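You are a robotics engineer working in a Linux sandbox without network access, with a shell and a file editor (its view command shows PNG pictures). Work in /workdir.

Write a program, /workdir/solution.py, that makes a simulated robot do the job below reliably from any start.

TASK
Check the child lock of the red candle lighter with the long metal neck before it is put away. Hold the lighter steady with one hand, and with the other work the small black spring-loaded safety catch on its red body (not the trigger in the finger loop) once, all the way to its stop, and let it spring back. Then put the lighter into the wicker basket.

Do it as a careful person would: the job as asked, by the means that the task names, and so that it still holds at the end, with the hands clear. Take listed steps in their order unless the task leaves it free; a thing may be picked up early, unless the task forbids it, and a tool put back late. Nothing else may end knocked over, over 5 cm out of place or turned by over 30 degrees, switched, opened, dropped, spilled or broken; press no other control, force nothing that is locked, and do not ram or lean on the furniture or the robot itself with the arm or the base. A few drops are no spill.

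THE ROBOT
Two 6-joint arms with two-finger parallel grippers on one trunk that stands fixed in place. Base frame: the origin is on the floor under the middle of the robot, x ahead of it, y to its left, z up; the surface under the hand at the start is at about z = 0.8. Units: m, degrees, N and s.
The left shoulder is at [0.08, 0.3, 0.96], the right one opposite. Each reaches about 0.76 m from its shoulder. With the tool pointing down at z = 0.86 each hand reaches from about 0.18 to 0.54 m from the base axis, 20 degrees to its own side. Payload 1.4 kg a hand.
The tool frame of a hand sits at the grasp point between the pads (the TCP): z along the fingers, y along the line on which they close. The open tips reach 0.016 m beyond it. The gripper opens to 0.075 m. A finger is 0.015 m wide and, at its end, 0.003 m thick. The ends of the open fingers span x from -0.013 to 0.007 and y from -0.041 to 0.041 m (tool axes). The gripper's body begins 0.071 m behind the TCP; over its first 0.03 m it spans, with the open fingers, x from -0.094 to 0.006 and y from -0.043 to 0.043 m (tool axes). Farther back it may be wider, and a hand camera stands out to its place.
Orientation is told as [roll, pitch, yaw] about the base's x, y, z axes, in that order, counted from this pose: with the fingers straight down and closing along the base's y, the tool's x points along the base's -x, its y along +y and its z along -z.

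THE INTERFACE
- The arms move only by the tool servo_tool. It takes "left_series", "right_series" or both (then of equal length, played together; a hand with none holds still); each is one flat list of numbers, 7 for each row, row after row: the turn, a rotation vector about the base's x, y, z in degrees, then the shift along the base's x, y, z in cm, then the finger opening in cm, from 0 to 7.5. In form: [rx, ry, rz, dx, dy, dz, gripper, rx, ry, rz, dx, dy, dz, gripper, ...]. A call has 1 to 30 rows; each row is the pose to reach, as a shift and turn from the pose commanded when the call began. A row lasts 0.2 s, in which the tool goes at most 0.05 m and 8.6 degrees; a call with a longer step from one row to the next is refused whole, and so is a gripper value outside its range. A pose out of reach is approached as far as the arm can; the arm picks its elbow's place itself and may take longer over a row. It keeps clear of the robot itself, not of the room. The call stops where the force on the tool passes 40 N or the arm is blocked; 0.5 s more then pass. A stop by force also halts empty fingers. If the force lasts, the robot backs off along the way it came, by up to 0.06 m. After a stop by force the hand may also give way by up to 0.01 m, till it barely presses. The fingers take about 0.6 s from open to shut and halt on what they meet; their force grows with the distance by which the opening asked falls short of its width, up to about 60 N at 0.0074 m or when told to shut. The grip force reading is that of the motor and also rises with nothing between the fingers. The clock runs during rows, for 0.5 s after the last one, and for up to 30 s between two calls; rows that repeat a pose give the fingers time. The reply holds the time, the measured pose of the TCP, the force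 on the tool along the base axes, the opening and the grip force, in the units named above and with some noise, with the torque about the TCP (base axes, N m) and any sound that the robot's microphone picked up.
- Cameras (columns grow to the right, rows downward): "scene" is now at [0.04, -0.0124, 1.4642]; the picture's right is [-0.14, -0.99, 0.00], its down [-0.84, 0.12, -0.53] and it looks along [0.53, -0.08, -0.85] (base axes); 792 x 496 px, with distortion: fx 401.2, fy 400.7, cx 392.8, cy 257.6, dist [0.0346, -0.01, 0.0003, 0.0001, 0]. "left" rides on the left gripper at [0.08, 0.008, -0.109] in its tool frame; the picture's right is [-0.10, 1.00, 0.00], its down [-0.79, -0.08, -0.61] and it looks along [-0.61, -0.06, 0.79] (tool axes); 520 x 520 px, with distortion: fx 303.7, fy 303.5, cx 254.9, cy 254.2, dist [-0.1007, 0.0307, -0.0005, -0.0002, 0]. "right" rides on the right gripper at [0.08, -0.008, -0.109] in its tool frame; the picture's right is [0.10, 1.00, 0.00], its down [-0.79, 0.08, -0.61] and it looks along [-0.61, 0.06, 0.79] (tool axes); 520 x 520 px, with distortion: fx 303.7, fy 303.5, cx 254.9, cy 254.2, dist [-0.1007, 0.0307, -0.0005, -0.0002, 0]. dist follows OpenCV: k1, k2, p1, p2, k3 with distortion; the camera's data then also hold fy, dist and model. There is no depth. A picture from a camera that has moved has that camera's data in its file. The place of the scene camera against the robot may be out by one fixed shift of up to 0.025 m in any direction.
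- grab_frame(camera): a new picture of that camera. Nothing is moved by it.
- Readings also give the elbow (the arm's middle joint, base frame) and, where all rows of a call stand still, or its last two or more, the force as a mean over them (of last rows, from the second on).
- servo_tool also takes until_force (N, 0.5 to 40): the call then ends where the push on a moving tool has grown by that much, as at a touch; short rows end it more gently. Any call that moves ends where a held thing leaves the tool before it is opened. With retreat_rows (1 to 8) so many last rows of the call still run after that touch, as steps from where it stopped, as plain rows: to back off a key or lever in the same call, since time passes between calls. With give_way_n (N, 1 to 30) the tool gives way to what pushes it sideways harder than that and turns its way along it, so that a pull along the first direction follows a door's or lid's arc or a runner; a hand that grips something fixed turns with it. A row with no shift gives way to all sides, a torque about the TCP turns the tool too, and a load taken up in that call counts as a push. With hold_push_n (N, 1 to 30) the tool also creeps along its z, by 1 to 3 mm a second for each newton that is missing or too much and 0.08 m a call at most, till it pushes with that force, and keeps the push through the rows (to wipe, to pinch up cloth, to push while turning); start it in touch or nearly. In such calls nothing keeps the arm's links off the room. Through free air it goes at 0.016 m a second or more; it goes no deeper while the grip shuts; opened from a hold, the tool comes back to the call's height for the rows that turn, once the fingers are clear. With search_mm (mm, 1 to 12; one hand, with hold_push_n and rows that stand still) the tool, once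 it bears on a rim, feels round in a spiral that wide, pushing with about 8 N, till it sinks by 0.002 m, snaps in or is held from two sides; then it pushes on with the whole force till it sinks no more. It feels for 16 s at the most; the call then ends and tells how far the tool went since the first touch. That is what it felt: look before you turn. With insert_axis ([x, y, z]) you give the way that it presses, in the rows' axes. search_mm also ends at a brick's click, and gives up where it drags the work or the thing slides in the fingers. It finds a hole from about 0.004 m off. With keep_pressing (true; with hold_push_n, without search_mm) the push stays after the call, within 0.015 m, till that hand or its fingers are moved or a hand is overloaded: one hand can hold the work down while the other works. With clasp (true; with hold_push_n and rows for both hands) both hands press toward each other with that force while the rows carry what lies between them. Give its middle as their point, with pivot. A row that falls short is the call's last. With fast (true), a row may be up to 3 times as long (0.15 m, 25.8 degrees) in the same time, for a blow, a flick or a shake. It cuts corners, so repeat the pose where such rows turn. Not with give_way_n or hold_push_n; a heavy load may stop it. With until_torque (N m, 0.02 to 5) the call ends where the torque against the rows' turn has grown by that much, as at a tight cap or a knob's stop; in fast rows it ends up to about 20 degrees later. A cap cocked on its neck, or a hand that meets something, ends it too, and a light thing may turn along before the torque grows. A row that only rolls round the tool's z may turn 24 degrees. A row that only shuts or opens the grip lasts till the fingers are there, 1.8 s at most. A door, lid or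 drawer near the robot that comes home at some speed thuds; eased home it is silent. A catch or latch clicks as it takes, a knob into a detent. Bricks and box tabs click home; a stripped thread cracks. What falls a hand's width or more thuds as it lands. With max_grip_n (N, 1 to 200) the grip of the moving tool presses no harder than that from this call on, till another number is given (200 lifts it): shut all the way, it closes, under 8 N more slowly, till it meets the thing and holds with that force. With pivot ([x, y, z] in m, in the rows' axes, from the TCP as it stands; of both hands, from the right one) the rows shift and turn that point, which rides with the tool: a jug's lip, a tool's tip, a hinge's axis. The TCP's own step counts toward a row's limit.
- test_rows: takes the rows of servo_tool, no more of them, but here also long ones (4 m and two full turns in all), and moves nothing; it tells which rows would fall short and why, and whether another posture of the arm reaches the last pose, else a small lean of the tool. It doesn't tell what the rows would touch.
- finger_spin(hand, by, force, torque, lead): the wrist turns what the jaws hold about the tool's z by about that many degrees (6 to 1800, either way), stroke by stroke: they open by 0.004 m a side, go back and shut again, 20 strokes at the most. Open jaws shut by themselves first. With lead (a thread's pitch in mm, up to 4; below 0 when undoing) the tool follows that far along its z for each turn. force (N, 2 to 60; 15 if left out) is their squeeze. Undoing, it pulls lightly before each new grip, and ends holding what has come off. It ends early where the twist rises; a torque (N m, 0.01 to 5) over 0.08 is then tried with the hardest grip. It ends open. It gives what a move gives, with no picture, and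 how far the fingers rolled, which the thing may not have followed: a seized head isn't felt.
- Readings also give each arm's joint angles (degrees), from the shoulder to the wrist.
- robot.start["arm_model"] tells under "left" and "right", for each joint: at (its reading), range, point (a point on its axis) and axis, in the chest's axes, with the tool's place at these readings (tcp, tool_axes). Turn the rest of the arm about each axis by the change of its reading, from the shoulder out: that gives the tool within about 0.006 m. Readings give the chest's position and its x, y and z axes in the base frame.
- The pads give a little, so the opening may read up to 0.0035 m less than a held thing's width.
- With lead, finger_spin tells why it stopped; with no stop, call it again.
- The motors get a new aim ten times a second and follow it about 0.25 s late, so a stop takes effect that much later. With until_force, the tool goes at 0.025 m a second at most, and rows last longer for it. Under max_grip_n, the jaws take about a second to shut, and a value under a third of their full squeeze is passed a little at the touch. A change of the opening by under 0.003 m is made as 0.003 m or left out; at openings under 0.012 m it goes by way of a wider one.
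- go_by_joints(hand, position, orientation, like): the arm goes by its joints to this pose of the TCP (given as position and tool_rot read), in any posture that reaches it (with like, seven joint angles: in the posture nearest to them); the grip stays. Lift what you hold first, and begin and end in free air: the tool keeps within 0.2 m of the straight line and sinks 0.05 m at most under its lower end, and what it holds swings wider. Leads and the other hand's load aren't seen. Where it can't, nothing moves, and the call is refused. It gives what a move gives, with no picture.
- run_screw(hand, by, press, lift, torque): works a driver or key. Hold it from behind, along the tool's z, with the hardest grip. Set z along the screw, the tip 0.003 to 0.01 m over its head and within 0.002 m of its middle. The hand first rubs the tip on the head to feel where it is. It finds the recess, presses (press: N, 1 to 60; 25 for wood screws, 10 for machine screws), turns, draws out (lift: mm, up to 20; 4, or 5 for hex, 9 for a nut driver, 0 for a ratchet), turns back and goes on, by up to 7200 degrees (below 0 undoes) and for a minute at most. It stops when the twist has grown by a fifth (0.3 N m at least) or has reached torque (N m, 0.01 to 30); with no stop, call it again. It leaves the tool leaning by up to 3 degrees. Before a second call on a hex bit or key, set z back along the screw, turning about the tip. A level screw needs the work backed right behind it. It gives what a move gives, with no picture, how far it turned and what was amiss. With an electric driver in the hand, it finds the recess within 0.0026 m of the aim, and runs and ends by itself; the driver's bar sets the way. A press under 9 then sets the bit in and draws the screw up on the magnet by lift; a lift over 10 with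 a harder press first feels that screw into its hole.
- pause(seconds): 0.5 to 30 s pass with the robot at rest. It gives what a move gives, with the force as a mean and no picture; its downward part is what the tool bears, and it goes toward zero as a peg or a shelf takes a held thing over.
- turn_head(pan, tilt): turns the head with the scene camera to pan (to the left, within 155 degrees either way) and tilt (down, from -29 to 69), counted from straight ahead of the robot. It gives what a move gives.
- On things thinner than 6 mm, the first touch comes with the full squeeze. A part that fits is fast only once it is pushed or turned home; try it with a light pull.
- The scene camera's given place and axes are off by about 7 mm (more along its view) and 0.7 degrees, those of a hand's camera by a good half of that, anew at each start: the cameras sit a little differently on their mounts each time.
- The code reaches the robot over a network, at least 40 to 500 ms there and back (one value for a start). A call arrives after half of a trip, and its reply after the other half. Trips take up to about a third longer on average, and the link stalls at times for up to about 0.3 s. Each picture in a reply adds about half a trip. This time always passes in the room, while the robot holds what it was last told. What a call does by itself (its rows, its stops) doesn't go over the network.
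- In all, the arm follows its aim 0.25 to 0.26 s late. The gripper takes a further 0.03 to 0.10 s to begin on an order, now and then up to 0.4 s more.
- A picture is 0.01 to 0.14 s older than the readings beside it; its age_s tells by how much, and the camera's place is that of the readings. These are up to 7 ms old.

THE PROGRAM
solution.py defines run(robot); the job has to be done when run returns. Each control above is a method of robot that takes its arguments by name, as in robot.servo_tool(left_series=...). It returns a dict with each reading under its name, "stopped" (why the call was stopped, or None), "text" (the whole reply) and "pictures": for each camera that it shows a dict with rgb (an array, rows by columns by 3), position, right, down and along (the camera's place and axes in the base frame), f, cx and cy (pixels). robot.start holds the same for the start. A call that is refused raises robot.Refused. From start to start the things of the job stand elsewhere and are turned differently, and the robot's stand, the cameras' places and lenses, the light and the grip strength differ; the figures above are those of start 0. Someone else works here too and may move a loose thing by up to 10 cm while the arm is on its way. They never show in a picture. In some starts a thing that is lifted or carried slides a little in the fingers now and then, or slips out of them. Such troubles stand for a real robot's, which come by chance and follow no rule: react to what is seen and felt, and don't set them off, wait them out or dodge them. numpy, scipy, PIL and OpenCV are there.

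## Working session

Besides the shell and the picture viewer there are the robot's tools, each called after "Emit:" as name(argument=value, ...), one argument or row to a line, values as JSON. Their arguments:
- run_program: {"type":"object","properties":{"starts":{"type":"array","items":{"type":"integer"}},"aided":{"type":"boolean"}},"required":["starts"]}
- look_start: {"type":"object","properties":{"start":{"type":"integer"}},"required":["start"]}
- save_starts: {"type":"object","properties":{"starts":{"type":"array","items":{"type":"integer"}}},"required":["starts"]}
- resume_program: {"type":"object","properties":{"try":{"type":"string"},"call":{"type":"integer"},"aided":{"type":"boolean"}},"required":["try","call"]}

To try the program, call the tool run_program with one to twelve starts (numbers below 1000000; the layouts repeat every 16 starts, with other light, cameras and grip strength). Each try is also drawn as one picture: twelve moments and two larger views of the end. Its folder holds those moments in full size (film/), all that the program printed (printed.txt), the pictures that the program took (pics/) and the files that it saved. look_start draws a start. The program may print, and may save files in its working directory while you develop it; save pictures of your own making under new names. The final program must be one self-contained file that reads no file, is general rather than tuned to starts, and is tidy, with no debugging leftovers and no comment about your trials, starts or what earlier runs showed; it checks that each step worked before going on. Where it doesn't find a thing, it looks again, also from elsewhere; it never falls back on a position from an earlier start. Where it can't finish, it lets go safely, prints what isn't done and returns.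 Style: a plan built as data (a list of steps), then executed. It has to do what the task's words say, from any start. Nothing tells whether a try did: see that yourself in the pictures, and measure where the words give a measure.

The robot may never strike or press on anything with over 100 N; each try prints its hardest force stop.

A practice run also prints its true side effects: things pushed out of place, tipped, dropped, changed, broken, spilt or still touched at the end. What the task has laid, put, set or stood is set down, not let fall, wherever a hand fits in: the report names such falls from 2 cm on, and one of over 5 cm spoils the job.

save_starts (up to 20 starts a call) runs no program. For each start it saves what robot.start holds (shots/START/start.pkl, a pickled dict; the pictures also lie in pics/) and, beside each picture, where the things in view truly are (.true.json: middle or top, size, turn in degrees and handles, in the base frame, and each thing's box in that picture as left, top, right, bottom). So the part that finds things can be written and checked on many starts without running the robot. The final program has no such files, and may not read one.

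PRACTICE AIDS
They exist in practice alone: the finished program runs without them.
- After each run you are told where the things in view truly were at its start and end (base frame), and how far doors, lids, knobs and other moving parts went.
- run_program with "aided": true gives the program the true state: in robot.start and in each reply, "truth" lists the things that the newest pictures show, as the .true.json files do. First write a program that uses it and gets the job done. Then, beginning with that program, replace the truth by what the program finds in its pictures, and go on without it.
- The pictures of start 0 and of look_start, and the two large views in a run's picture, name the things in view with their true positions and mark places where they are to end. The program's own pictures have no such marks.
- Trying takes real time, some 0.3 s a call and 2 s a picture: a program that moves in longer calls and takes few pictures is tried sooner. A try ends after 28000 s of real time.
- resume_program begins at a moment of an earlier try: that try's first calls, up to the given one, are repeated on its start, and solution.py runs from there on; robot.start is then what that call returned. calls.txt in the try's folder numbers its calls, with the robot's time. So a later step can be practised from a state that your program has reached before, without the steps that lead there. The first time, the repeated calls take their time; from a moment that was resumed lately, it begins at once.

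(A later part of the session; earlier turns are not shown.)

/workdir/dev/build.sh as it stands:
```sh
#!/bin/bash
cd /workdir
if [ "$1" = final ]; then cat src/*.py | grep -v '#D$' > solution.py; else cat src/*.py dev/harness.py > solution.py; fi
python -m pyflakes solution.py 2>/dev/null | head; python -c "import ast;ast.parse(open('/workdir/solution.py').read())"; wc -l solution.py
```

```bash
cd /workdir && cut -c1-210 runs/017_start14/dbg.txt
```

```text
[0] == find the lighter and the basket
        truth 1 -0.0 -0.0 [0.294, -0.037, 0.81] 101.0 0
[1] survey lighter [ 0.281 -0.073  0.81 ] 100.8 up 1 basket [ 0.561 -0.006  0.8  ] -0.0 edge 0.195
[1] == make room for both hands
[1] check ('check', 'left', 1) slack -0
[1] shift ('shift', 'right', -1) [-32.4   0.    0. ] -5.0
[4] first sight right q 0.96 error [-11.2 -17.   -3.3] shift [-11.2 -17.   -3.3] twist [ 1.8 -2.  -1.8]
[5] unmoved? [ 0.081  0.222 -0.038]
[5] room [ 56.6  63.3 209.4]
[8] touch [ 3.  -3.9  0.4] strain 8 F [-0.2, -0.5, 5.1]
[9] shows 1.0 0.0
[12] bear down 0.015 strain 15 [2.0, 3.5, 6.4]
        truth 17 -0.0 -0.0 [0.273, -0.035, 0.81] 96.0 0
[17] survey lighter [ 0.258 -0.071  0.81 ] 95.3 up 1 basket [ 0.561 -0.006  0.8  ] 0.0 edge 0.195
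[17] check ('check', 'left', 1) slack 24
[17] == hold the lighter steady
        truth 19 -0.0 -0.0 [0.296, 0.05, 0.81] 93.0 0
Trouble in 'hold the lighter steady': the lighter isn't where it was last seen
[20] == find the lighter and the basket
[21] survey lighter [0.281 0.015 0.81 ] 92.3 up 1 basket [ 0.561 -0.006  0.8  ] -0.0 edge 0.195
[21] == make room for both hands
[21] check ('check', 'left', 1) slack 4
[21] shift ('shift', 'left', 1) [-26.6   5.7   0. ] -3.0
[23] first sight left q 0.86 error [ -5.4 -18.6  -1.2] shift [ -5.4 -18.6  -1.2] twist [-1.3 -1.4  0.3]
[24] unmoved? [-0.362 -0.189 -0.038]
[24] room [ 53.6  50.4 231.2]
[29] touch [-0.1 -2.   1.3] strain 9 F [1.9, -3.2, 7.1]
[30] shows 1.0 0.0
[34] bear down 0.015 strain 15 [0.4, -1.6, 9.5]
        truth 39 -0.0 -0.0 [0.274, 0.054, 0.81] 89.0 0
[39] survey lighter [0.258 0.02  0.81 ] 89.0 up 1 basket [ 0.561 -0.006  0.8  ] -0.0 edge 0.195
[39] check ('check', 'left', 1) slack 24
[39] == hold the lighter steady
[41] first sight left q 0.88 error [2.7 3.6 4.4] shift [ -2.7 -15.    3.3] twist [-0.964 -0.428  0.199]
[41] room [ 78.   79.6 389.4]
[44] touch [ 2.3 -0.7  4. ] strain 12 F [-3.7, 7.4, 19.9]
[45] shows 0.9969636 0.0
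[47] == set the fingers at the catch
[49] first sight right q 0.97 error [ 1.1 -2.3  0.2] shift [-10.  -19.3  -3.1] twist [ 1.9 -2.2 -2.1]
[49] room [20.3 27.9 24.7]
[53] touch [ 4.9 -4.  -0.5] strain 6 lean [-0.428 -0.357 -0.768] F [1.7, 3.0, 3.6]
[54] == slide the catch to its stop
        truth 58 0.012 -0.0 [0.276, 0.054, 0.81] 90.0 0
[58] catch 12.4 q 0.95 gap 0.0274 grip 50.0 tip [-13.1  -3.7   9. ]
[58] == let the catch spring back
        truth 60 -0.0 -0.0 [0.276, 0.054, 0.81] 90.0 0
[60] catch 0.4 q 0.94 gap 0.0542 grip 0.1 tip [-24.5  -3.2   9.6]
[60] == take both hands off
[65] == find the lighter again
[66] survey lighter [0.26 0.02 0.81] 89.7 up 1 basket [ 0.562 -0.006  0.8  ] -0.0 edge 0.195
[66] == pick the lighter up
[66] carry ('carry', 'left', 1, 0) [31.4  0.1  5. ] [ 0.161 -0.025 -0.987]
[68] first sight left q 0.87 error [-3.  -5.8 -5.8] shift [ -5.7 -20.8  -2.5] twist [-0.9 -1.5  0.3]
[68] room [ 32.7  69.1 200.1]
[71] touch [-3.7 -2.9  1.2] strain 9 F [0.3, -2.4, 7.7]
[72] shows 1.0 0.0
[74] == carry it over the basket
        truth 75 -0.0 -0.0 [0.273, 0.058, 0.84] 90.0 1 inB [0.287, -0.045, 0.04]
[76] basket 97 agrees 1.00 refit 1.00 [-0.537 -0.027  0.032]
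[76] believed [-0.292  0.049  0.041]
[76] delivery slack 27 [-0.03  -0.008  0.597 -0.229 -0.025 -0.005]
[77] == set it down in the basket
        truth 78 -0.0 -0.0 [0.523, 0.015, 0.988] 35.0 14 inB [0.037, -0.002, 0.188]
[79] basket 83 agrees 0.96 refit 0.98 [-0.354 -0.567  0.047]
[79] believed [-0.04   0.004  0.185]
[79] delivery slack 27 [-0.03  -0.008  0.597 -0.229 -0.025 -0.005]
[82] bear down 0.015 strain 12 [-6.7, 3.1, 3.4]
[83] floor [ 5.3 -1.9 -2.3] F [-5.5, 3.4, 1.6]
        truth 84 -0.0 -0.0 [0.56, 0.001, 0.825] 34.0 15 inB [0.0, 0.012, 0.025]
[87] == see that it lies in the basket
        truth 89 -0.0 -0.0 [0.56, 0.002, 0.818] 35.0 0 inB [0.0, 0.011, 0.018]
[89] in basket? [-0.061 -0.034  0.021]
Done.
```

```bash
cd /workdir && cut -c1-190 runs/017_start9/dbg.txt | tail -50; ls runs/017_start9
```

```text
[46] survey lighter [0.327 0.091 0.81 ] -93.2 up 1 basket [ 0.582 -0.058  0.8  ] 92.7 edge 0.254
[46] == pick the lighter up
[46] carry ('carry', 'right', 1, 0) [40.3 -0.2  5.6] [-0.052  0.033 -0.998]
[48] first sight right q 0.91 error [-2.8  5.6 -2.3] shift [ -1.8 -13.6   0.5] twist [ 0.4 -3.5 -4.7]
[48] room [36.7 85.7 94.6]
[51] touch [-1.5  1.  -0.2] strain 7 F [1.0, 4.0, 5.3]
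[52] shows 1.0 0.0
      STOP 54 stopped in row 3 (right hand): the held thing left the tool; the comma
Trouble in 'pick the lighter up': the lighter has slipped out of the fingers
[56] == find the lighter again
        truth 57 -0.0 -0.0 [0.304, 0.09, 0.81] -93.0 0
[57] survey lighter [0.322 0.086 0.81 ] -93.0 up 1 basket [ 0.581 -0.058  0.8  ] 92.7 edge 0.253
[57] == pick the lighter up
[57] carry ('carry', 'right', 1, 0) [40.3 -0.2  5.6] [-0.051  0.037 -0.998]
[59] first sight right q 0.92 error [-0.172  0.318 -0.627] shift [ -2.  -13.3  -0.2] twist [ 0.6 -4.6 -4.8]
[59] room [37.3 89.7 99.2]
[62] touch [ 0.35   0.02  -0.226] strain 7 F [-0.9, 0.4, 4.5]
[63] shows 1.0 0.0
[65] == carry it over the basket
        truth 66 -0.0 -0.0 [0.298, 0.084, 0.828] -92.0 2 inB [-0.132, -0.273, 0.028]
[67] basket 100 agrees 0.82 refit 0.83 [-0.064  0.021 -0.164]
[67] believed [0.134 0.266 0.03 ]
[67] delivery slack 28 [ 0.012 -0.021 -0.007 -0.416 -0.13  -0.   ]
      STOP 68 stopped in row 4 (right hand): the held thing left the tool; the comma
Trouble in 'carry it over the basket': the lighter has slipped out of the fingers
[70] == find the lighter again
        truth 71 -0.0 -0.0 [0.349, 0.071, 0.81] -90.0 0
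[71] survey lighter [0.367 0.068 0.81 ] -90.5 up 1 basket [ 0.581 -0.058  0.8  ] 92.7 edge 0.254
[71] == pick the lighter up
[71] carry ('carry', 'right', 1, 0) [40.  -0.2  5.6] [-0.053  0.038 -0.998]
[73] first sight right q 0.91 error [-0.327 -0.99   1.068] shift [ -2.3 -14.3   0.9] twist [ 0.2 -4.6 -4.9]
[73] room [ 28.5  46.1 121.3]
[76] touch [-2.4  1.4 -0.1] strain 7 F [3.5, 6.0, 6.1]
[77] shows 1.0 0.0
[79] == carry it over the basket
        truth 80 -0.0 -0.0 [0.343, 0.065, 0.829] -90.0 2 inB [-0.111, -0.228, 0.029]
[81] basket 87 agrees 0.78 refit 0.79 [ 0.005  0.074 -0.058]
[81] believed [0.113 0.224 0.032]
[81] delivery slack 28 [ 0.011 -0.019  0.011 -0.41  -0.131 -0.   ]
[82] == set it down in the basket
        truth 83 -0.0 -0.0 [0.525, -0.057, 0.986] -88.0 24 inB [0.017, -0.051, 0.186]
[84] basket 87 agrees 1.00 refit 1.00 [-0.818 -0.238 -0.002]
[84] believed [-0.015  0.048  0.186]
[84] delivery slack 28 [ 0.011 -0.019  0.011 -0.41  -0.131 -0.   ]
[87] bear down 0.015 strain 11 [-7.4, -3.2, 1.8]
[88] floor [ 1.5  1.4 -4.1] F [-7.4, -4.5, 1.4]
        truth 89 -0.0 -0.0 [0.58, -0.043, 0.818] -86.0 19 inB [0.005, 0.005, 0.018]
[92] == see that it lies in the basket
[94] in basket? [ 0.069 -0.02   0.021]
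Done.
calls.txt
dbg.txt
film
film.png
log.pkl
pics
printed.txt
solution.py
```

```bash
cd /workdir && dev/build.sh && cp -r src dev/old4
```

```text
1514 solution.py
```

Emit:
run_program(
  starts=[32,33,34,35,36,38,48,49],
)

```text
start 32: the program ran to its end; ended at 87 s after 61 calls; force stops 0; side effects: none; picture: runs/018_start32/film.png
truly, at the start (base frame, m): candle lighter middle [0.341, 0.056, 0.81], turned 101.0 degrees; lighter safety button middle [0.337, 0.006, 0.823], slid to -0.0 (shut 0.0, open 0.012); wicker basket middle [0.67, 0.03, 0.865], turned 90.0 degrees; candle snuffer middle [0.452, -0.4, 0.824], turned 0.0 degrees; sponge middle [0.62, -0.32, 0.816]; first table drawer middle [0.504, 0.417, 0.682], slid to 0.0 (shut 0.0, open 0.34); drinking glass middle [0.6, -0.5, 0.855], turned 0.0 degrees; lighter trigger middle [0.36, 0.009, 0.81], slid to -0.0 (shut 0.0, open 0.008); third table drawer middle [0.504, -0.527, 0.682], slid to 0.0 (shut 0.0, open 0.34); second table drawer middle [0.504, -0.055, 0.682], slid to 0.0 (shut 0.0, open 0.34); lid middle [0.63, 0.6, 0.848], turned -80.0 degrees; clay mask jar middle [0.63, 0.6, 0.825], turned -80.0 degrees; screw-top bubble bath bottle middle [0.79, -0.27, 0.891], turned -90.0 degrees; makeup brush middle [0.69, 0.515, 0.816], turned 4.0 degrees; lid middle [0.79, -0.27, 0.978], turned -90.0 degrees
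truly, at the end (base frame, m): candle lighter middle [0.693, 0.041, 0.818], turned -102.0 degrees; lighter safety button middle [0.717, 0.086, 0.831], slid to -0.0 (shut 0.0, open 0.012); wicker basket middle [0.67, 0.03, 0.865], turned 90.0 degrees; candle snuffer middle [0.452, -0.4, 0.824], turned 0.0 degrees; sponge middle [0.62, -0.32, 0.816]; first table drawer middle [0.504, 0.417, 0.682], slid to 0.0 (shut 0.0, open 0.34); drinking glass middle [0.6, -0.5, 0.855], turned 0.0 degrees; stylus middle [0.643, 0.42, 0.805], turned 8.0 degrees; third table drawer middle [0.504, -0.527, 0.682], slid to 0.0 (shut 0.0, open 0.34); second table drawer middle [0.504, -0.055, 0.682], slid to 0.0 (shut 0.0, open 0.34); lid middle [0.63, 0.6, 0.848], turned -80.0 degrees; clay mask jar middle [0.63, 0.6, 0.825], turned -80.0 degrees
truly, parts that move: lighter safety button slides from 0 (shut) to 12 (open) mm: -0 at the start, -0 to 12 on the way, -0 at the end; first table drawer slides from 0 (shut) to 340 (open) mm: 0 at the start, 0 to 0 on the way, 0 at the end; lighter trigger slides from 0 (shut) to 8 (open) mm: -0 at the start, -0 to -0 on the way, -0 at the end; third table drawer slides from 0 (shut) to 340 (open) mm: 0 at the start, 0 to 0 on the way, 0 at the end; second table drawer slides from 0 (shut) to 340 (open) mm: 0 at the start, 0 to 0 on the way, 0 at the end
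Done.

start 33: the program ran to its end; ended at 134 s after 91 calls; force stops 0; side effects: candle lighter was let fall 2 cm into its place; picture: runs/018_start33/film.png
truly, at the start (base frame, m): candle lighter middle [0.382, -0.088, 0.81], turned -115.0 degrees; lighter safety button middle [0.415, -0.049, 0.823], slid to -0.0 (shut 0.0, open 0.012); wicker basket middle [0.67, -0.02, 0.865], turned 90.0 degrees; candle snuffer middle [0.452, -0.45, 0.824], turned 0.0 degrees; first table drawer middle [0.504, 0.367, 0.682], slid to 0.0 (shut 0.0, open 0.34); sponge middle [0.62, -0.37, 0.816]; stylus middle [0.643, 0.37, 0.805], turned 8.0 degrees; lighter trigger middle [0.395, -0.038, 0.81], slid to -0.0 (shut 0.0, open 0.008); second table drawer middle [0.504, -0.105, 0.682], slid to 0.0 (shut 0.0, open 0.34); drinking glass middle [0.6, -0.55, 0.855], turned 0.0 degrees; lid middle [0.63, 0.55, 0.848], turned -80.0 degrees; clay mask jar middle [0.63, 0.55, 0.825], turned -80.0 degrees; third table drawer middle [0.504, -0.577, 0.682], slid to 0.0 (shut 0.0, open 0.34); screw-top bubble bath bottle middle [0.79, -0.32, 0.891], turned -90.0 degrees; lid middle [0.79, -0.32, 0.978], turned -90.0 degrees
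truly, at the end (base frame, m): candle lighter middle [0.712, -0.029, 0.818], turned 100.0 degrees; lighter safety button middle [0.707, -0.079, 0.831], slid to -0.0 (shut 0.0, open 0.012); wicker basket middle [0.675, -0.019, 0.865], turned 91.0 degrees; candle snuffer middle [0.452, -0.45, 0.824], turned 0.0 degrees; first table drawer middle [0.504, 0.367, 0.682], slid to 0.0 (shut 0.0, open 0.34); sponge middle [0.62, -0.37, 0.816]; stylus middle [0.643, 0.37, 0.805], turned 8.0 degrees; drinking glass middle [0.6, -0.55, 0.855], turned 0.0 degrees; second table drawer middle [0.504, -0.105, 0.682], slid to 0.0 (shut 0.0, open 0.34); third table drawer middle [0.504, -0.577, 0.682], slid to 0.0 (shut 0.0, open 0.34); makeup brush middle [0.69, 0.465, 0.816], turned 4.0 degrees
truly, parts that move: lighter safety button slides from 0 (shut) to 12 (open) mm: -0 at the start, -0 to 12 on the way, -0 at the end; first table drawer slides from 0 (shut) to 340 (open) mm: 0 at the start, 0 to 0 on the way, 0 at the end; lighter trigger slides from 0 (shut) to 8 (open) mm: -0 at the start, -0 to -0 on the way, -0 at the end; second table drawer slides from 0 (shut) to 340 (open) mm: 0 at the start, 0 to 0 on the way, 0 at the end; third table drawer slides from 0 (shut) to 340 (open) mm: 0 at the start, 0 to 0 on the way, 0 at the end
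Trouble in 'make room for both hands': the lighter isn't where it was last seen
Done.

start 34: the program ran to its end; ended at 143 s after 90 calls; force stops 0; side effects: none; picture: runs/018_start34/film.png
truly, at the start (base frame, m): candle lighter middle [0.363, -0.017, 0.81], turned 104.0 degrees; lighter safety button middle [0.361, -0.068, 0.823], slid to -0.0 (shut 0.0, open 0.012); wicker basket middle [0.57, -0.02, 0.865], turned 90.0 degrees; sponge middle [0.52, -0.37, 0.816]; candle snuffer middle [0.352, -0.45, 0.824], turned 0.0 degrees; stylus middle [0.543, 0.37, 0.805], turned 8.0 degrees; first table drawer middle [0.404, 0.367, 0.682], slid to 0.0 (shut 0.0, open 0.34); lighter trigger middle [0.383, -0.064, 0.81], slid to -0.0 (shut 0.0, open 0.008); drinking glass middle [0.5, -0.55, 0.855], turned 0.0 degrees; second table drawer middle [0.404, -0.105, 0.682], slid to 0.0 (shut 0.0, open 0.34); lid middle [0.53, 0.55, 0.848], turned -80.0 degrees; makeup brush middle [0.59, 0.465, 0.816], turned 4.0 degrees; clay mask jar middle [0.53, 0.55, 0.825], turned -80.0 degrees; screw-top bubble bath bottle middle [0.69, -0.32, 0.891], turned -90.0 degrees; lid middle [0.69, -0.32, 0.978], turned -90.0 degrees; third table drawer middle [0.404, -0.577, 0.682], slid to 0.0 (shut 0.0, open 0.34)
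truly, at the end (base frame, m): candle lighter middle [0.598, -0.027, 0.818], turned 93.0 degrees; lighter safety button middle [0.587, -0.077, 0.831], slid to -0.0 (shut 0.0, open 0.012); wicker basket middle [0.57, -0.02, 0.865], turned 90.0 degrees; candle snuffer middle [0.352, -0.45, 0.824], turned 0.0 degrees; sponge middle [0.52, -0.37, 0.816]; stylus middle [0.543, 0.37, 0.805], turned 8.0 degrees; first table drawer middle [0.404, 0.367, 0.682], slid to 0.0 (shut 0.0, open 0.34); drinking glass middle [0.5, -0.55, 0.855], turned 0.0 degrees; lid middle [0.53, 0.55, 0.848], turned -80.0 degrees; clay mask jar middle [0.53, 0.55, 0.825], turned -80.0 degrees; makeup brush middle [0.59, 0.465, 0.816], turned 4.0 degrees; second table drawer middle [0.404, -0.105, 0.682], slid to 0.0 (shut 0.0, open 0.34); third table drawer middle [0.404, -0.577, 0.682], slid to 0.0 (shut 0.0, open 0.34); lid middle [0.69, -0.32, 0.978], turned -90.0 degrees; screw-top bubble bath bottle middle [0.69, -0.32, 0.891], turned -90.0 degrees; lighter trigger middle [0.61, -0.077, 0.818], slid to -0.0 (shut 0.0, open 0.008)
truly, parts that move: lighter safety button slides from 0 (shut) to 12 (open) mm: -0 at the start, -0 to 12 on the way, -0 at the end; first table drawer slides from 0 (shut) to 340 (open) mm: 0 at the start, 0 to 0 on the way, 0 at the end; lighter trigger slides from 0 (shut) to 8 (open) mm: -0 at the start, -0 to -0 on the way, -0 at the end; second table drawer slides from 0 (shut) to 340 (open) mm: 0 at the start, 0 to 0 on the way, 0 at the end; third table drawer slides from 0 (shut) to 340 (open) mm: 0 at the start, 0 to 0 on the way, 0 at the end; towel warmer door turns from 0 (shut) to 110 (open) degrees: 0 at the start, 0 to 0 on the way, 0 at the end
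Trouble in 'hold the lighter steady': the lighter has moved
      STOP 62 stopped in row 3 (right hand): the held thing left the tool; the comma
Trouble in 'pick the lighter up': the lighter has slipped out of the fingers
Done.

start 35: the program ran to its end; ended at 94 s after 63 calls; force stops 0; side effects: none; picture: runs/018_start35/film.png
truly, at the start (base frame, m): candle lighter middle [0.313, -0.056, 0.81], turned 94.0 degrees; lighter safety button middle [0.303, -0.106, 0.823], slid to -0.0 (shut 0.0, open 0.012); wicker basket middle [0.57, -0.07, 0.865], turned 90.0 degrees; stylus middle [0.543, 0.32, 0.805], turned 8.0 degrees; first table drawer middle [0.404, 0.317, 0.682], slid to 0.0 (shut 0.0, open 0.34); lighter trigger middle [0.325, -0.106, 0.81], slid to -0.0 (shut 0.0, open 0.008); candle snuffer middle [0.352, -0.5, 0.824], turned 0.0 degrees; lid middle [0.53, 0.5, 0.848], turned -80.0 degrees; clay mask jar middle [0.53, 0.5, 0.825], turned -80.0 degrees; sponge middle [0.52, -0.42, 0.816]; makeup brush middle [0.59, 0.415, 0.816], turned 4.0 degrees; second table drawer middle [0.404, -0.155, 0.682], slid to 0.0 (shut 0.0, open 0.34); drinking glass middle [0.5, -0.6, 0.855], turned 0.0 degrees; screw-top bubble bath bottle middle [0.69, -0.37, 0.891], turned -90.0 degrees; candle lid middle [0.75, 0.13, 0.806], turned 0.0 degrees; lid middle [0.69, -0.37, 0.978], turned -90.0 degrees
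truly, at the end (base frame, m): candle lighter middle [0.589, -0.073, 0.818], turned 90.0 degrees; lighter safety button middle [0.576, -0.122, 0.831], slid to -0.0 (shut 0.0, open 0.012); wicker basket middle [0.57, -0.07, 0.865], turned 90.0 degrees; candle snuffer middle [0.352, -0.5, 0.824], turned 0.0 degrees; sponge middle [0.52, -0.42, 0.816]; stylus middle [0.543, 0.32, 0.805], turned 8.0 degrees; first table drawer middle [0.404, 0.317, 0.682], slid to 0.0 (shut 0.0, open 0.34); lid middle [0.53, 0.5, 0.848], turned -80.0 degrees; clay mask jar middle [0.53, 0.5, 0.825], turned -80.0 degrees; second table drawer middle [0.404, -0.155, 0.682], slid to 0.0 (shut 0.0, open 0.34); makeup brush middle [0.59, 0.415, 0.816], turned 4.0 degrees; drinking glass middle [0.5, -0.6, 0.855], turned 0.0 degrees; lighter trigger middle [0.598, -0.123, 0.818], slid to -0.0 (shut 0.0, open 0.008); lid middle [0.69, -0.37, 0.978], turned -90.0 degrees; screw-top bubble bath bottle middle [0.69, -0.37, 0.891], turned -90.0 degrees
truly, parts that move: lighter safety button slides from 0 (shut) to 12 (open) mm: -0 at the start, -0 to 12 on the way, -0 at the end; first table drawer slides from 0 (shut) to 340 (open) mm: 0 at the start, 0 to 0 on the way, 0 at the end; lighter trigger slides from 0 (shut) to 8 (open) mm: -0 at the start, -0 to -0 on the way, -0 at the end; second table drawer slides from 0 (shut) to 340 (open) mm: 0 at the start, 0 to 0 on the way, 0 at the end
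Trouble in 'hold the lighter steady': the lighter has moved
Done.

start 36: the program ran to its end; ended at 139 s after 76 calls; force stops 0; side effects: none; picture: runs/018_start36/film.png
truly, at the start (base frame, m): candle lighter middle [0.329, -0.053, 0.81], turned -153.0 degrees; lighter safety button middle [0.379, -0.042, 0.823], slid to -0.0 (shut 0.0, open 0.012); wicker basket middle [0.594, -0.089, 0.865], turned -88.0 degrees; first table drawer middle [0.454, 0.317, 0.682], slid to 0.0 (shut 0.0, open 0.34); stylus middle [0.593, 0.32, 0.805], turned 8.0 degrees; candle snuffer middle [0.402, -0.5, 0.824], turned 0.0 degrees; lid middle [0.58, 0.5, 0.848], turned -80.0 degrees; clay mask jar middle [0.58, 0.5, 0.825], turned -80.0 degrees; second table drawer middle [0.454, -0.155, 0.682], slid to 0.0 (shut 0.0, open 0.34); sponge middle [0.57, -0.42, 0.816]; lighter trigger middle [0.37, -0.021, 0.81], slid to -0.0 (shut 0.0, open 0.008); makeup brush middle [0.64, 0.415, 0.816], turned 4.0 degrees; drinking glass middle [0.55, -0.6, 0.855], turned 0.0 degrees; third table drawer middle [0.454, -0.627, 0.682], slid to 0.0 (shut 0.0, open 0.34); screw-top bubble bath bottle middle [0.74, -0.37, 0.891], turned -90.0 degrees; candle lid middle [0.8, 0.13, 0.806], turned 0.0 degrees
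truly, at the end (base frame, m): candle lighter middle [0.588, -0.089, 0.818], turned -87.0 degrees; lighter safety button middle [0.598, -0.039, 0.831], slid to -0.0 (shut 0.0, open 0.012); wicker basket middle [0.594, -0.089, 0.865], turned -88.0 degrees; candle snuffer middle [0.402, -0.5, 0.824], turned 0.0 degrees; first table drawer middle [0.454, 0.317, 0.682], slid to 0.0 (shut 0.0, open 0.34); sponge middle [0.57, -0.42, 0.816]; stylus middle [0.593, 0.32, 0.805], turned 8.0 degrees; lid middle [0.58, 0.5, 0.848], turned -80.0 degrees; second table drawer middle [0.454, -0.155, 0.682], slid to 0.0 (shut 0.0, open 0.34); drinking glass middle [0.55, -0.6, 0.855], turned 0.0 degrees; makeup brush middle [0.64, 0.415, 0.816], turned 4.0 degrees; lighter trigger middle [0.576, -0.039, 0.818], slid to -0.0 (shut 0.0, open 0.008); third table drawer middle [0.454, -0.627, 0.682], slid to 0.0 (shut 0.0, open 0.34); screw-top bubble bath bottle middle [0.74, -0.37, 0.891], turned -90.0 degrees; lid middle [0.74, -0.37, 0.978], turned -90.0 degrees
truly, parts that move: lighter safety button slides from 0 (shut) to 12 (open) mm: -0 at the start, -0 to 12 on the way, -0 at the end; first table drawer slides from 0 (shut) to 340 (open) mm: 0 at the start, 0 to 0 on the way, 0 at the end; second table drawer slides from 0 (shut) to 340 (open) mm: 0 at the start, 0 to 0 on the way, 0 at the end; lighter trigger slides from 0 (shut) to 8 (open) mm: -0 at the start, -0 to -0 on the way, -0 at the end; third table drawer slides from 0 (shut) to 340 (open) mm: 0 at the start, 0 to 0 on the way, 0 at the end
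Done.

start 38: the program ran to its end; ended at 88 s after 57 calls; force stops 0; side effects: none; picture: runs/018_start38/film.png
truly, at the start (base frame, m): candle lighter middle [0.358, -0.074, 0.81], turned 76.0 degrees; lighter safety button middle [0.334, -0.119, 0.823], slid to -0.0 (shut 0.0, open 0.012); wicker basket middle [0.617, -0.044, 0.865], turned 93.0 degrees; candle snuffer middle [0.452, -0.45, 0.824], turned 0.0 degrees; lighter trigger middle [0.355, -0.125, 0.81], slid to -0.0 (shut 0.0, open 0.008); first table drawer middle [0.504, 0.367, 0.682], slid to 0.0 (shut 0.0, open 0.34); sponge middle [0.62, -0.37, 0.816]; stylus middle [0.643, 0.37, 0.805], turned 8.0 degrees; second table drawer middle [0.504, -0.105, 0.682], slid to 0.0 (shut 0.0, open 0.34); drinking glass middle [0.6, -0.55, 0.855], turned 0.0 degrees; lid middle [0.63, 0.55, 0.848], turned -80.0 degrees; clay mask jar middle [0.63, 0.55, 0.825], turned -80.0 degrees; third table drawer middle [0.504, -0.577, 0.682], slid to 0.0 (shut 0.0, open 0.34); screw-top bubble bath bottle middle [0.79, -0.32, 0.891], turned -90.0 degrees; lid middle [0.79, -0.32, 0.978], turned -90.0 degrees
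truly, at the end (base frame, m): candle lighter middle [0.66, -0.048, 0.818], turned 98.0 degrees; lighter safety button middle [0.654, -0.098, 0.831], slid to -0.0 (shut 0.0, open 0.012); wicker basket middle [0.617, -0.044, 0.865], turned 93.0 degrees; candle snuffer middle [0.452, -0.45, 0.824], turned 0.0 degrees; first table drawer middle [0.504, 0.367, 0.682], slid to 0.0 (shut 0.0, open 0.34); sponge middle [0.62, -0.37, 0.816]; stylus middle [0.643, 0.37, 0.805], turned 8.0 degrees; drinking glass middle [0.6, -0.55, 0.855], turned 0.0 degrees; second table drawer middle [0.504, -0.105, 0.682], slid to 0.0 (shut 0.0, open 0.34); clay mask jar middle [0.63, 0.55, 0.825], turned -80.0 degrees; third table drawer middle [0.504, -0.577, 0.682], slid to 0.0 (shut 0.0, open 0.34); makeup brush middle [0.69, 0.465, 0.816], turned 4.0 degrees; lighter trigger middle [0.676, -0.097, 0.818], slid to -0.0 (shut 0.0, open 0.008)
truly, parts that move: lighter safety button slides from 0 (shut) to 12 (open) mm: -0 at the start, -0 to 12 on the way, -0 at the end; lighter trigger slides from 0 (shut) to 8 (open) mm: -0 at the start, -0 to -0 on the way, -0 at the end; first table drawer slides from 0 (shut) to 340 (open) mm: 0 at the start, 0 to 0 on the way, 0 at the end; second table drawer slides from 0 (shut) to 340 (open) mm: 0 at the start, 0 to 0 on the way, 0 at the end; third table drawer slides from 0 (shut) to 340 (open) mm: 0 at the start, 0 to 0 on the way, 0 at the end
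Done.

start 48: the program ran to its end; ended at 125 s after 79 calls; force stops 0; side effects: none; picture: runs/018_start48/film.png
truly, at the start (base frame, m): candle lighter middle [0.341, 0.056, 0.81], turned 101.0 degrees; lighter safety button middle [0.337, 0.006, 0.823], slid to -0.0 (shut 0.0, open 0.012); wicker basket middle [0.67, 0.03, 0.865], turned 90.0 degrees; candle snuffer middle [0.452, -0.4, 0.824], turned 0.0 degrees; sponge middle [0.62, -0.32, 0.816]; first table drawer middle [0.504, 0.417, 0.682], slid to 0.0 (shut 0.0, open 0.34); drinking glass middle [0.6, -0.5, 0.855], turned 0.0 degrees; stylus middle [0.643, 0.42, 0.805], turned 8.0 degrees; lighter trigger middle [0.36, 0.009, 0.81], slid to -0.0 (shut 0.0, open 0.008); third table drawer middle [0.504, -0.527, 0.682], slid to 0.0 (shut 0.0, open 0.34); second table drawer middle [0.504, -0.055, 0.682], slid to 0.0 (shut 0.0, open 0.34); lid middle [0.63, 0.6, 0.848], turned -80.0 degrees; clay mask jar middle [0.63, 0.6, 0.825], turned -80.0 degrees; screw-top bubble bath bottle middle [0.79, -0.27, 0.891], turned -90.0 degrees; makeup brush middle [0.69, 0.515, 0.816], turned 4.0 degrees; lid middle [0.79, -0.27, 0.978], turned -90.0 degrees
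truly, at the end (base frame, m): candle lighter middle [0.7, 0.046, 0.818], turned -102.0 degrees; lighter safety button middle [0.723, 0.091, 0.831], slid to -0.0 (shut 0.0, open 0.012); wicker basket middle [0.67, 0.03, 0.865], turned 90.0 degrees; candle snuffer middle [0.452, -0.4, 0.824], turned 0.0 degrees; sponge middle [0.62, -0.32, 0.816]; first table drawer middle [0.504, 0.417, 0.682], slid to 0.0 (shut 0.0, open 0.34); drinking glass middle [0.6, -0.5, 0.855], turned 0.0 degrees; stylus middle [0.643, 0.42, 0.805], turned 8.0 degrees; third table drawer middle [0.504, -0.527, 0.682], slid to 0.0 (shut 0.0, open 0.34); second table drawer middle [0.504, -0.055, 0.682], slid to 0.0 (shut 0.0, open 0.34); clay mask jar middle [0.63, 0.6, 0.825], turned -80.0 degrees
truly, parts that move: lighter safety button slides from 0 (shut) to 12 (open) mm: -0 at the start, -0 to 12 on the way, -0 at the end; first table drawer slides from 0 (shut) to 340 (open) mm: 0 at the start, 0 to 0 on the way, 0 at the end; lighter trigger slides from 0 (shut) to 8 (open) mm: -0 at the start, -0 to -0 on the way, -0 at the end; third table drawer slides from 0 (shut) to 340 (open) mm: 0 at the start, 0 to 0 on the way, 0 at the end; second table drawer slides from 0 (shut) to 340 (open) mm: 0 at the start, 0 to 0 on the way, 0 at the end
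Trouble in 'carry it over the basket': the right arm was at the end of its reach
Done.

start 49: the program ran to its end; ended at 144 s after 92 calls; force stops 0; side effects: none; picture: runs/018_start49/film.png
truly, at the start (base frame, m): candle lighter middle [0.382, -0.088, 0.81], turned -115.0 degrees; lighter safety button middle [0.415, -0.049, 0.823], slid to -0.0 (shut 0.0, open 0.012); wicker basket middle [0.67, -0.02, 0.865], turned 90.0 degrees; candle snuffer middle [0.452, -0.45, 0.824], turned 0.0 degrees; first table drawer middle [0.504, 0.367, 0.682], slid to 0.0 (shut 0.0, open 0.34); sponge middle [0.62, -0.37, 0.816]; stylus middle [0.643, 0.37, 0.805], turned 8.0 degrees; lighter trigger middle [0.395, -0.038, 0.81], slid to -0.0 (shut 0.0, open 0.008); second table drawer middle [0.504, -0.105, 0.682], slid to 0.0 (shut 0.0, open 0.34); drinking glass middle [0.6, -0.55, 0.855], turned 0.0 degrees; lid middle [0.63, 0.55, 0.848], turned -80.0 degrees; clay mask jar middle [0.63, 0.55, 0.825], turned -80.0 degrees; third table drawer middle [0.504, -0.577, 0.682], slid to 0.0 (shut 0.0, open 0.34); screw-top bubble bath bottle middle [0.79, -0.32, 0.891], turned -90.0 degrees; lid middle [0.79, -0.32, 0.978], turned -90.0 degrees
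truly, at the end (base frame, m): candle lighter middle [0.69, -0.02, 0.818], turned -98.0 degrees; lighter safety button middle [0.71, 0.026, 0.831], slid to -0.0 (shut 0.0, open 0.012); wicker basket middle [0.67, -0.02, 0.865], turned 90.0 degrees; candle snuffer middle [0.452, -0.45, 0.824], turned 0.0 degrees; first table drawer middle [0.504, 0.367, 0.682], slid to 0.0 (shut 0.0, open 0.34); sponge middle [0.62, -0.37, 0.816]; stylus middle [0.643, 0.37, 0.805], turned 8.0 degrees; drinking glass middle [0.6, -0.55, 0.855], turned 0.0 degrees; second table drawer middle [0.504, -0.105, 0.682], slid to 0.0 (shut 0.0, open 0.34); third table drawer middle [0.504, -0.577, 0.682], slid to 0.0 (shut 0.0, open 0.34); makeup brush middle [0.69, 0.465, 0.816], turned 4.0 degrees
truly, parts that move: lighter safety button slides from 0 (shut) to 12 (open) mm: -0 at the start, -0 to 12 on the way, -0 at the end; first table drawer slides from 0 (shut) to 340 (open) mm: 0 at the start, 0 to 0 on the way, 0 at the end; lighter trigger slides from 0 (shut) to 8 (open) mm: -0 at the start, -0 to -0 on the way, -0 at the end; second table drawer slides from 0 (shut) to 340 (open) mm: 0 at the start, 0 to 0 on the way, 0 at the end; third table drawer slides from 0 (shut) to 340 (open) mm: 0 at the start, 0 to 0 on the way, 0 at the end
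Trouble in 'hold the lighter steady': the lighter isn't where it was last seen
Done.
```

```bash
cd /workdir && cut -c1-200 runs/018_start33/dbg.txt | tail -28; echo; cut -c1-200 runs/018_start48/dbg.txt | tail -48
```

```text
[52] touch [-0.821  0.295  0.929] strain 14 lean [0.065 0.302 0.05 ] F [-2.7, 0.5, 2.0]
[53] == slide the catch to its stop
[57] catch 12.6 q 0.70 gap 0.0274 grip 53.0 tip [-14.4   0.1   9.8]
[57] == let the catch spring back
[59] catch 0.8 q 0.71 gap 0.0545 grip 0.1 tip [-18.8   0.6  10.3]
[59] == take both hands off
[64] == find the lighter again
[65] survey lighter [ 0.467 -0.092  0.81 ] -170.3 up 1 basket [ 0.69  -0.008  0.8  ] 90.8 edge 0.310
[65] == pick the lighter up
[65] carry ('carry', 'right', 1, -1) [33.5  0.1  5.4] [ 0.033 -0.015 -0.999]
[67] first sight right q 0.88 error [-13.3   2.2   5.3] shift [15.4 10.2  2.2] twist [-2.6  1.3  0.3]
[68] unmoved? [-0.021 -0.315  0.036]
[68] room [ 58.   28.8 357.9]
[71] touch [-1.5 -1.4  2.2] strain 10 F [1.1, 1.2, 6.6]
[72] shows 0.95369774 0.0
[75] == carry it over the basket
[77] basket 81 agrees 1.00 refit 1.00 [ 0.218 -0.814  0.138]
[77] believed [-0.07   0.25   0.035]
[77] delivery slack 18 [-0.027 -0.022  0.189 -0.643  0.266  0.155]
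[78] == set it down in the basket
[80] basket 74 agrees 1.00 refit 1.00 [-0.896 -0.867  0.014]
[80] believed [-0.021  0.013  0.213]
[80] delivery slack 18 [-0.027 -0.022  0.189 -0.643  0.266  0.155]
[83] bear down 0.015 strain 23 [-8.4, -3.1, 3.7]
[84] floor [6.  1.1 8.6] F [-7.3, -2.7, 1.0]
[88] == see that it lies in the basket
[90] in basket? [-0.08  -0.039  0.021]
Done.

[5] room [ 93.5 178.5 380.2]
[8] touch [-0.6 -2.2  2.9] strain 11 F [-4.3, 1.6, 11.2]
[9] shows 0.92419535 0.0
[11] == set the fingers at the catch
[13] first sight right q 0.97 error [23.8 -4.4  0. ] shift [23.8 -4.4  0. ] twist [-1.8  0.7  3.4]
[13] room [ 18.  113.9  24.6]
[21] touch [ 1.5 -0.   0.6] strain 7 lean [-0.3 -1.4  0.2] F [-2.2, -3.4, 0.6]
[22] == slide the catch to its stop
[25] catch 12.6 q 0.93 gap 0.0275 grip 35.7 tip [-13.3  -0.3   9.6]
[25] == let the catch spring back
[27] catch -0.0 q 0.93 gap 0.0534 grip 0.1 tip [-21.   -0.8   9.5]
[27] == take both hands off
[32] == find the lighter again
[33] survey lighter [0.342 0.043 0.81 ] 100.9 up 1 basket [0.686 0.036 0.8  ] 90.2 edge 0.311
[33] == pick the lighter up
[33] carry ('carry', 'right', -1, 1) [30.8  0.2  5.3] [-0.089 -0.029 -0.996]
[35] first sight right q 0.97 error [ 4.2  2.3 -3.5] shift [28.  -2.1 -3.5] twist [-1.5  2.5  3.8]
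[35] room [ 28.1 187.2  78.4]
[38] touch [ 1.8 -2.   2.3] strain 10 F [0.5, 0.6, 1.3]
[39] shows 1.0 0.0
[42] == carry it over the basket
[43] load q 0.99 slid [ 0.5 -0.5  1.7] [-1.187 -0.731 -0.641] gap 0.0074
[44] basket 102 agrees 1.00 refit 1.00 [ 0.754 -0.313 -0.165]
[44] believed [0.026 0.336 0.046]
[44] delivery slack 17 [ 0.007 -0.016  0.096 -0.712  0.21  -0.001]
Trouble in 'carry it over the basket': the right arm was at the end of its reach
[48] bear down 0.015 strain 14 [2.6, 7.0, 4.4]
[52] == find the lighter again
[53] survey lighter [0.343 0.039 0.81 ] 101.8 up 1 basket [0.686 0.036 0.8  ] 90.2 edge 0.312
[53] == pick the lighter up
[53] carry ('carry', 'left', 1, 1) [33.2  0.   5.4] [ 0.047 -0.006 -0.999]
[55] first sight left q 0.89 error [-1.8 -4.9 -3.7] shift [14.4  3.9 -1. ] twist [-1.257 -1.045  0.453]
[55] room [ 63.7 151.1 227.8]
[60] touch [-1.6 -2.  -3. ] strain 5 F [-0.2, -1.9, 2.9]
[61] shows 1.0 0.0
[63] == carry it over the basket
[65] basket 84 agrees 0.99 refit 0.99 [ 0.918 -0.21  -0.244]
[65] believed [0.031 0.334 0.046]
[65] delivery slack 15 [ 0.028 -0.028 -0.228 -0.742  0.306  0.139]
[66] == set it down in the basket
[68] basket 88 agrees 1.00 refit 1.00 [-0.297  0.39  -0.148]
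[68] believed [0.032 0.025 0.197]
[68] delivery slack 15 [ 0.028 -0.028 -0.228 -0.742  0.306  0.139]
[71] bear down 0.015 strain 12 [-5.0, 2.4, 0.6]
[72] floor [ 4.3 -0.7 -2.9] F [-5.7, 2.1, -0.3]
[76] == see that it lies in the basket
[78] in basket? [ 0.075 -0.06   0.021]
Done.
```

```bash
cd /workdir && cat dev/lg.py dev/pv.py; cat dev/p5.py; tail -22 runs/018_start33/calls.txt | cut -c1-160
```

```text
exec(open('/workdir/dev/core.py').read())
run=sys.argv[1]; st,log=pickle.load(open(run+'/log.pkl','rb'))
for k in range(int(sys.argv[2]),int(sys.argv[3])+1):
    (n,kw),r=log[k-1]
    if n=='servo_tool':
        h='left' if 'left_series' in kw else 'right'; rows=np.reshape(kw[h+'_series'],(-1,7))
        print(k,h,len(rows),rows[-1].round(1),{a:b for a,b in kw.items() if 'series' not in a},'t',r['time_s'],r[h+'_position'],r[h+'_tool_rot'],'F',r[h+'_wrist_force'],'gap',r[h+'_finger_gap'],r[h+'_finger_force'],r['stopped'] or '')
exec(open('/workdir/dev/core.py').read())
run=sys.argv[1]; st,log=pickle.load(open(run+'/log.pkl','rb')); T=[]
cols=int(sys.argv[2]); sc=float(sys.argv[3]); crop=None
for a in sys.argv[4:]:
    if ',' in a: crop=list(map(int,a.split(','))); continue
    (n,kw),r=log[int(a)-1]; c=list(r['pictures'].values())[0]; im=c['rgb'][:,:,::-1]
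    if crop: im=im[crop[1]:crop[3],crop[0]:crop[2]]
    im=cv2.resize(im,None,fx=sc,fy=sc,interpolation=cv2.INTER_CUBIC if sc>1 else cv2.INTER_AREA); cv2.putText(im,a,(4,16),0,0.6,(0,255,255),2); T.append(im)
cv2.imwrite('/workdir/dev/a.png',tile(T,cols))
exec(open('/workdir/dev/core.py').read())
DBG_LEVEL=int(sys.argv[1]); SB=collections.Counter()
def setup(i):
    st,Tr=shot(i); b=Tr['wicker basket']; B=Pose.level(*b['centre'][:2],0.8,np.radians(b['yaw'])); L=truepose(Tr['candle lighter'])
    E=[o['centre'][0] for n,o in Tr.items() if 'drawer' in n][0]-0.207
    return {h:Room(h,np.zeros(3),np.zeros(3),B,E) for h in HANDS},L,E
def way(rooms,h,a,b,gap,other,load=None):
    o=HANDS[1-HANDS.index(h)]; r=replace(rooms[h],other_arm=rooms[o].spheres(other or park_pose(o),0.01)); t=time.time()
    try: w=find_way(r,a,b,gap,load)
    except Trouble as e: return f'FAIL {time.time()-t:.1f}s'
    s=r.passing_slacks(np.array([r.joints(p) for p in w]),gap,load)[0].min(0)
    x=''
    if load is not None: x=' rise@%.0f'%(1000*([(p@load).outer([-0.04,0,0])[0] for p in w if (p@load).p[2]>0.9]+[9])[0]-1000*r.table_edge)
    return f'n{len(w)} z{max(p.p[2] for p in w):.2f} {(s*1000).round().astype(int).tolist()}{x} {time.time()-t:.1f}s'
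if __name__=='__main__':
  for i in map(int,sys.argv[2:]) if len(sys.argv)>2 else range(16):
    rooms,L,E=setup(i)
    t=time.time(); c=plan_check(rooms,L,SB,False); s=f'{i} {c.hold.hand} slack {c.slack*1000:.0f}'
    if c.slack<0.018:
        c=plan_check(rooms,L,SB,True); k=plan_shift(rooms,L,c.lighter,SB); g=k.grasp
        s+=f' -> {c.hold.hand} {c.slack*1000:.0f} move {((c.lighter.p-L.p)[:2]*1000).round()} {np.degrees(wrap(c.lighter.yaw-L.yaw)):.0f} by {k.choice} x{g.p[0]*1000:.0f} z{g.R[:,2].round(2)}'
    t1=time.time(); L=c.lighter; k,rest=plan_carry(rooms,L,SB); t2=time.time(); g=k.grasp; h=k.hand
    print(s,'|',k.choice,'x%.0f'%(g.p[0]*1000),g.R[:,2].round(2),'t %.1f %.1f'%(t1-t,t2-t1))
    T=L@g; up,dn=plan_delivery(rooms[h],g.inverse(),rest)
    H=L@c.hold.grasp; P=(L@raised(c.pinch.grasp,HOVER)).shifted(-0.025*L.R[:,0])
    print('   hold',way(rooms,c.hold.hand,park_pose(c.hold.hand),(L@raised(c.hold.grasp,HOVER)).shifted(-0.055*L.R[:,0]),0.075,None),'pinch',way(rooms,c.pinch.hand,park_pose(c.pinch.hand),P,0.075,H))
    print('   carry',way(rooms,h,T.shifted(0.04*UP),up,0.008,None,g.inverse()),'deliv',(rooms[h].slacks([up.toward(dn,s) for s in np.linspace(0,1,9)],0.028,g.inverse()).min(0)*1000).round(),'back',way(rooms,h,up,park_pose(h),0.075,None))
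70 101.7 s grab_frame
71 103.8 s servo_tool
72 103.9 s grab_frame
73 105.2 s servo_tool
74 106.5 s servo_tool
75 107.8 s servo_tool
76 107.8 s grab_frame
77 108.0 s grab_frame
78 113.4 s servo_tool
79 113.5 s grab_frame
80 113.7 s grab_frame
81 114.9 s servo_tool
82 116.5 s servo_tool
83 119.4 s servo_tool
84 121.0 s servo_tool
85 121.1 s grab_frame
86 121.3 s grab_frame
87 123.1 s servo_tool
88 124.9 s servo_tool
89 126.5 s servo_tool
90 126.6 s grab_frame
91 133.5 s servo_tool
```

```bash
cd /workdir && python dev/lg.py runs/018_start33 78 91 | cut -c1-230; python dev/pv.py runs/018_start33 2 1 79 85 90 >/dev/null 2>&1; python - <<'E'
exec(open('/workdir/dev/core.py').read())
st,log=pickle.load(open('runs/018_start33/log.pkl','rb'))
T=[]
for k in (80,86):
    im=list(log[k-1][1]['pictures'].values())[0]['rgb'][:,:,::-1]
    T.append(cv2.resize(im[60:320,250:600],None,fx=2,fy=2,interpolation=cv2.INTER_CUBIC))
A=np.hstack(T)
B=np.hstack([cv2.resize(list(log[k-1][1]['pictures'].values())[0]['rgb'][:,:,::-1],(466,466)) for k in (79,85,90)])
B=cv2.copyMakeBorder(B,0,0,0,A.shape[1]-B.shape[1],0)
cv2.imwrite('dev/a.png',np.vstack([A,B]))
E
```

```text
78 right 20 [ 37.6 -17.4 -88.3  22.8   7.7  15.6   0. ] {} t 113.4 [0.6409, -0.0275, 1.0069] [39.0, 7.0, -78.9] F [-7.6, -2.8, -3.0] gap 0.0073 53.4 
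81 right 2 [ 4.1  1.   1.6  0.1 -0.7 -1.   0. ] {} t 114.9 [0.644, -0.0367, 0.9819] [36.8, 10.8, -78.4] F [7.4, 3.4, 1.0] gap 0.0073 53.5 
82 right 5 [  0.9  -1.9   0.8   3.1   1.8 -10.9   0. ] {} t 116.5 [0.6744, -0.0225, 0.8861] [40.1, 11.6, -77.3] F [1.5, 0.0, 0.0] gap 0.0073 53.6 
83 right 11 [-0.6  1.1  0.3  0.9  0.7 -5.9  0. ] {} t 119.4 [0.6941, -0.0126, 0.8503] [42.8, 11.2, -76.3] F [-8.4, -3.1, 3.7] gap 0.0073 53.9 
84 right 5 [0.  0.  0.  0.  0.  1.4 0. ] {} t 121.0 [0.6891, -0.0141, 0.8504] [41.1, 11.0, -76.6] F [-7.3, -2.7, 1.0] gap 0.0073 53.9 
87 right 3 [0.  0.  0.  0.  0.  0.  2.8] {'max_grip_n': 200} t 123.1 [0.6889, -0.0151, 0.8463] [40.9, 10.9, -76.7] F [4.7, 1.9, 0.7] gap 0.0281 0.2 
88 right 6 [-0.2  2.  -0.2 -4.7 -2.  15.6  2.8] {} t 124.9 [0.6404, -0.0328, 0.9846] [36.9, 11.1, -77.5] F [7.4, 2.5, -1.0] gap 0.0281 0.0 
89 right 3 [0.  0.  0.  0.  0.  0.  7.5] {'max_grip_n': 200} t 126.5 [0.6399, -0.0324, 0.9947] [37.7, 11.2, -77.3] F [1.2, 0.9, -0.7] gap 0.0746 0.1 
91 right 17 [-36.4  16.1  77.6 -31.  -29.8  -5.5   7.5] {} t 133.5 [0.3314, -0.3274, 0.9404] [2.3, 1.7, -1.1] F [2.4, 0.0, 0.9] gap 0.0746 0.0 
```

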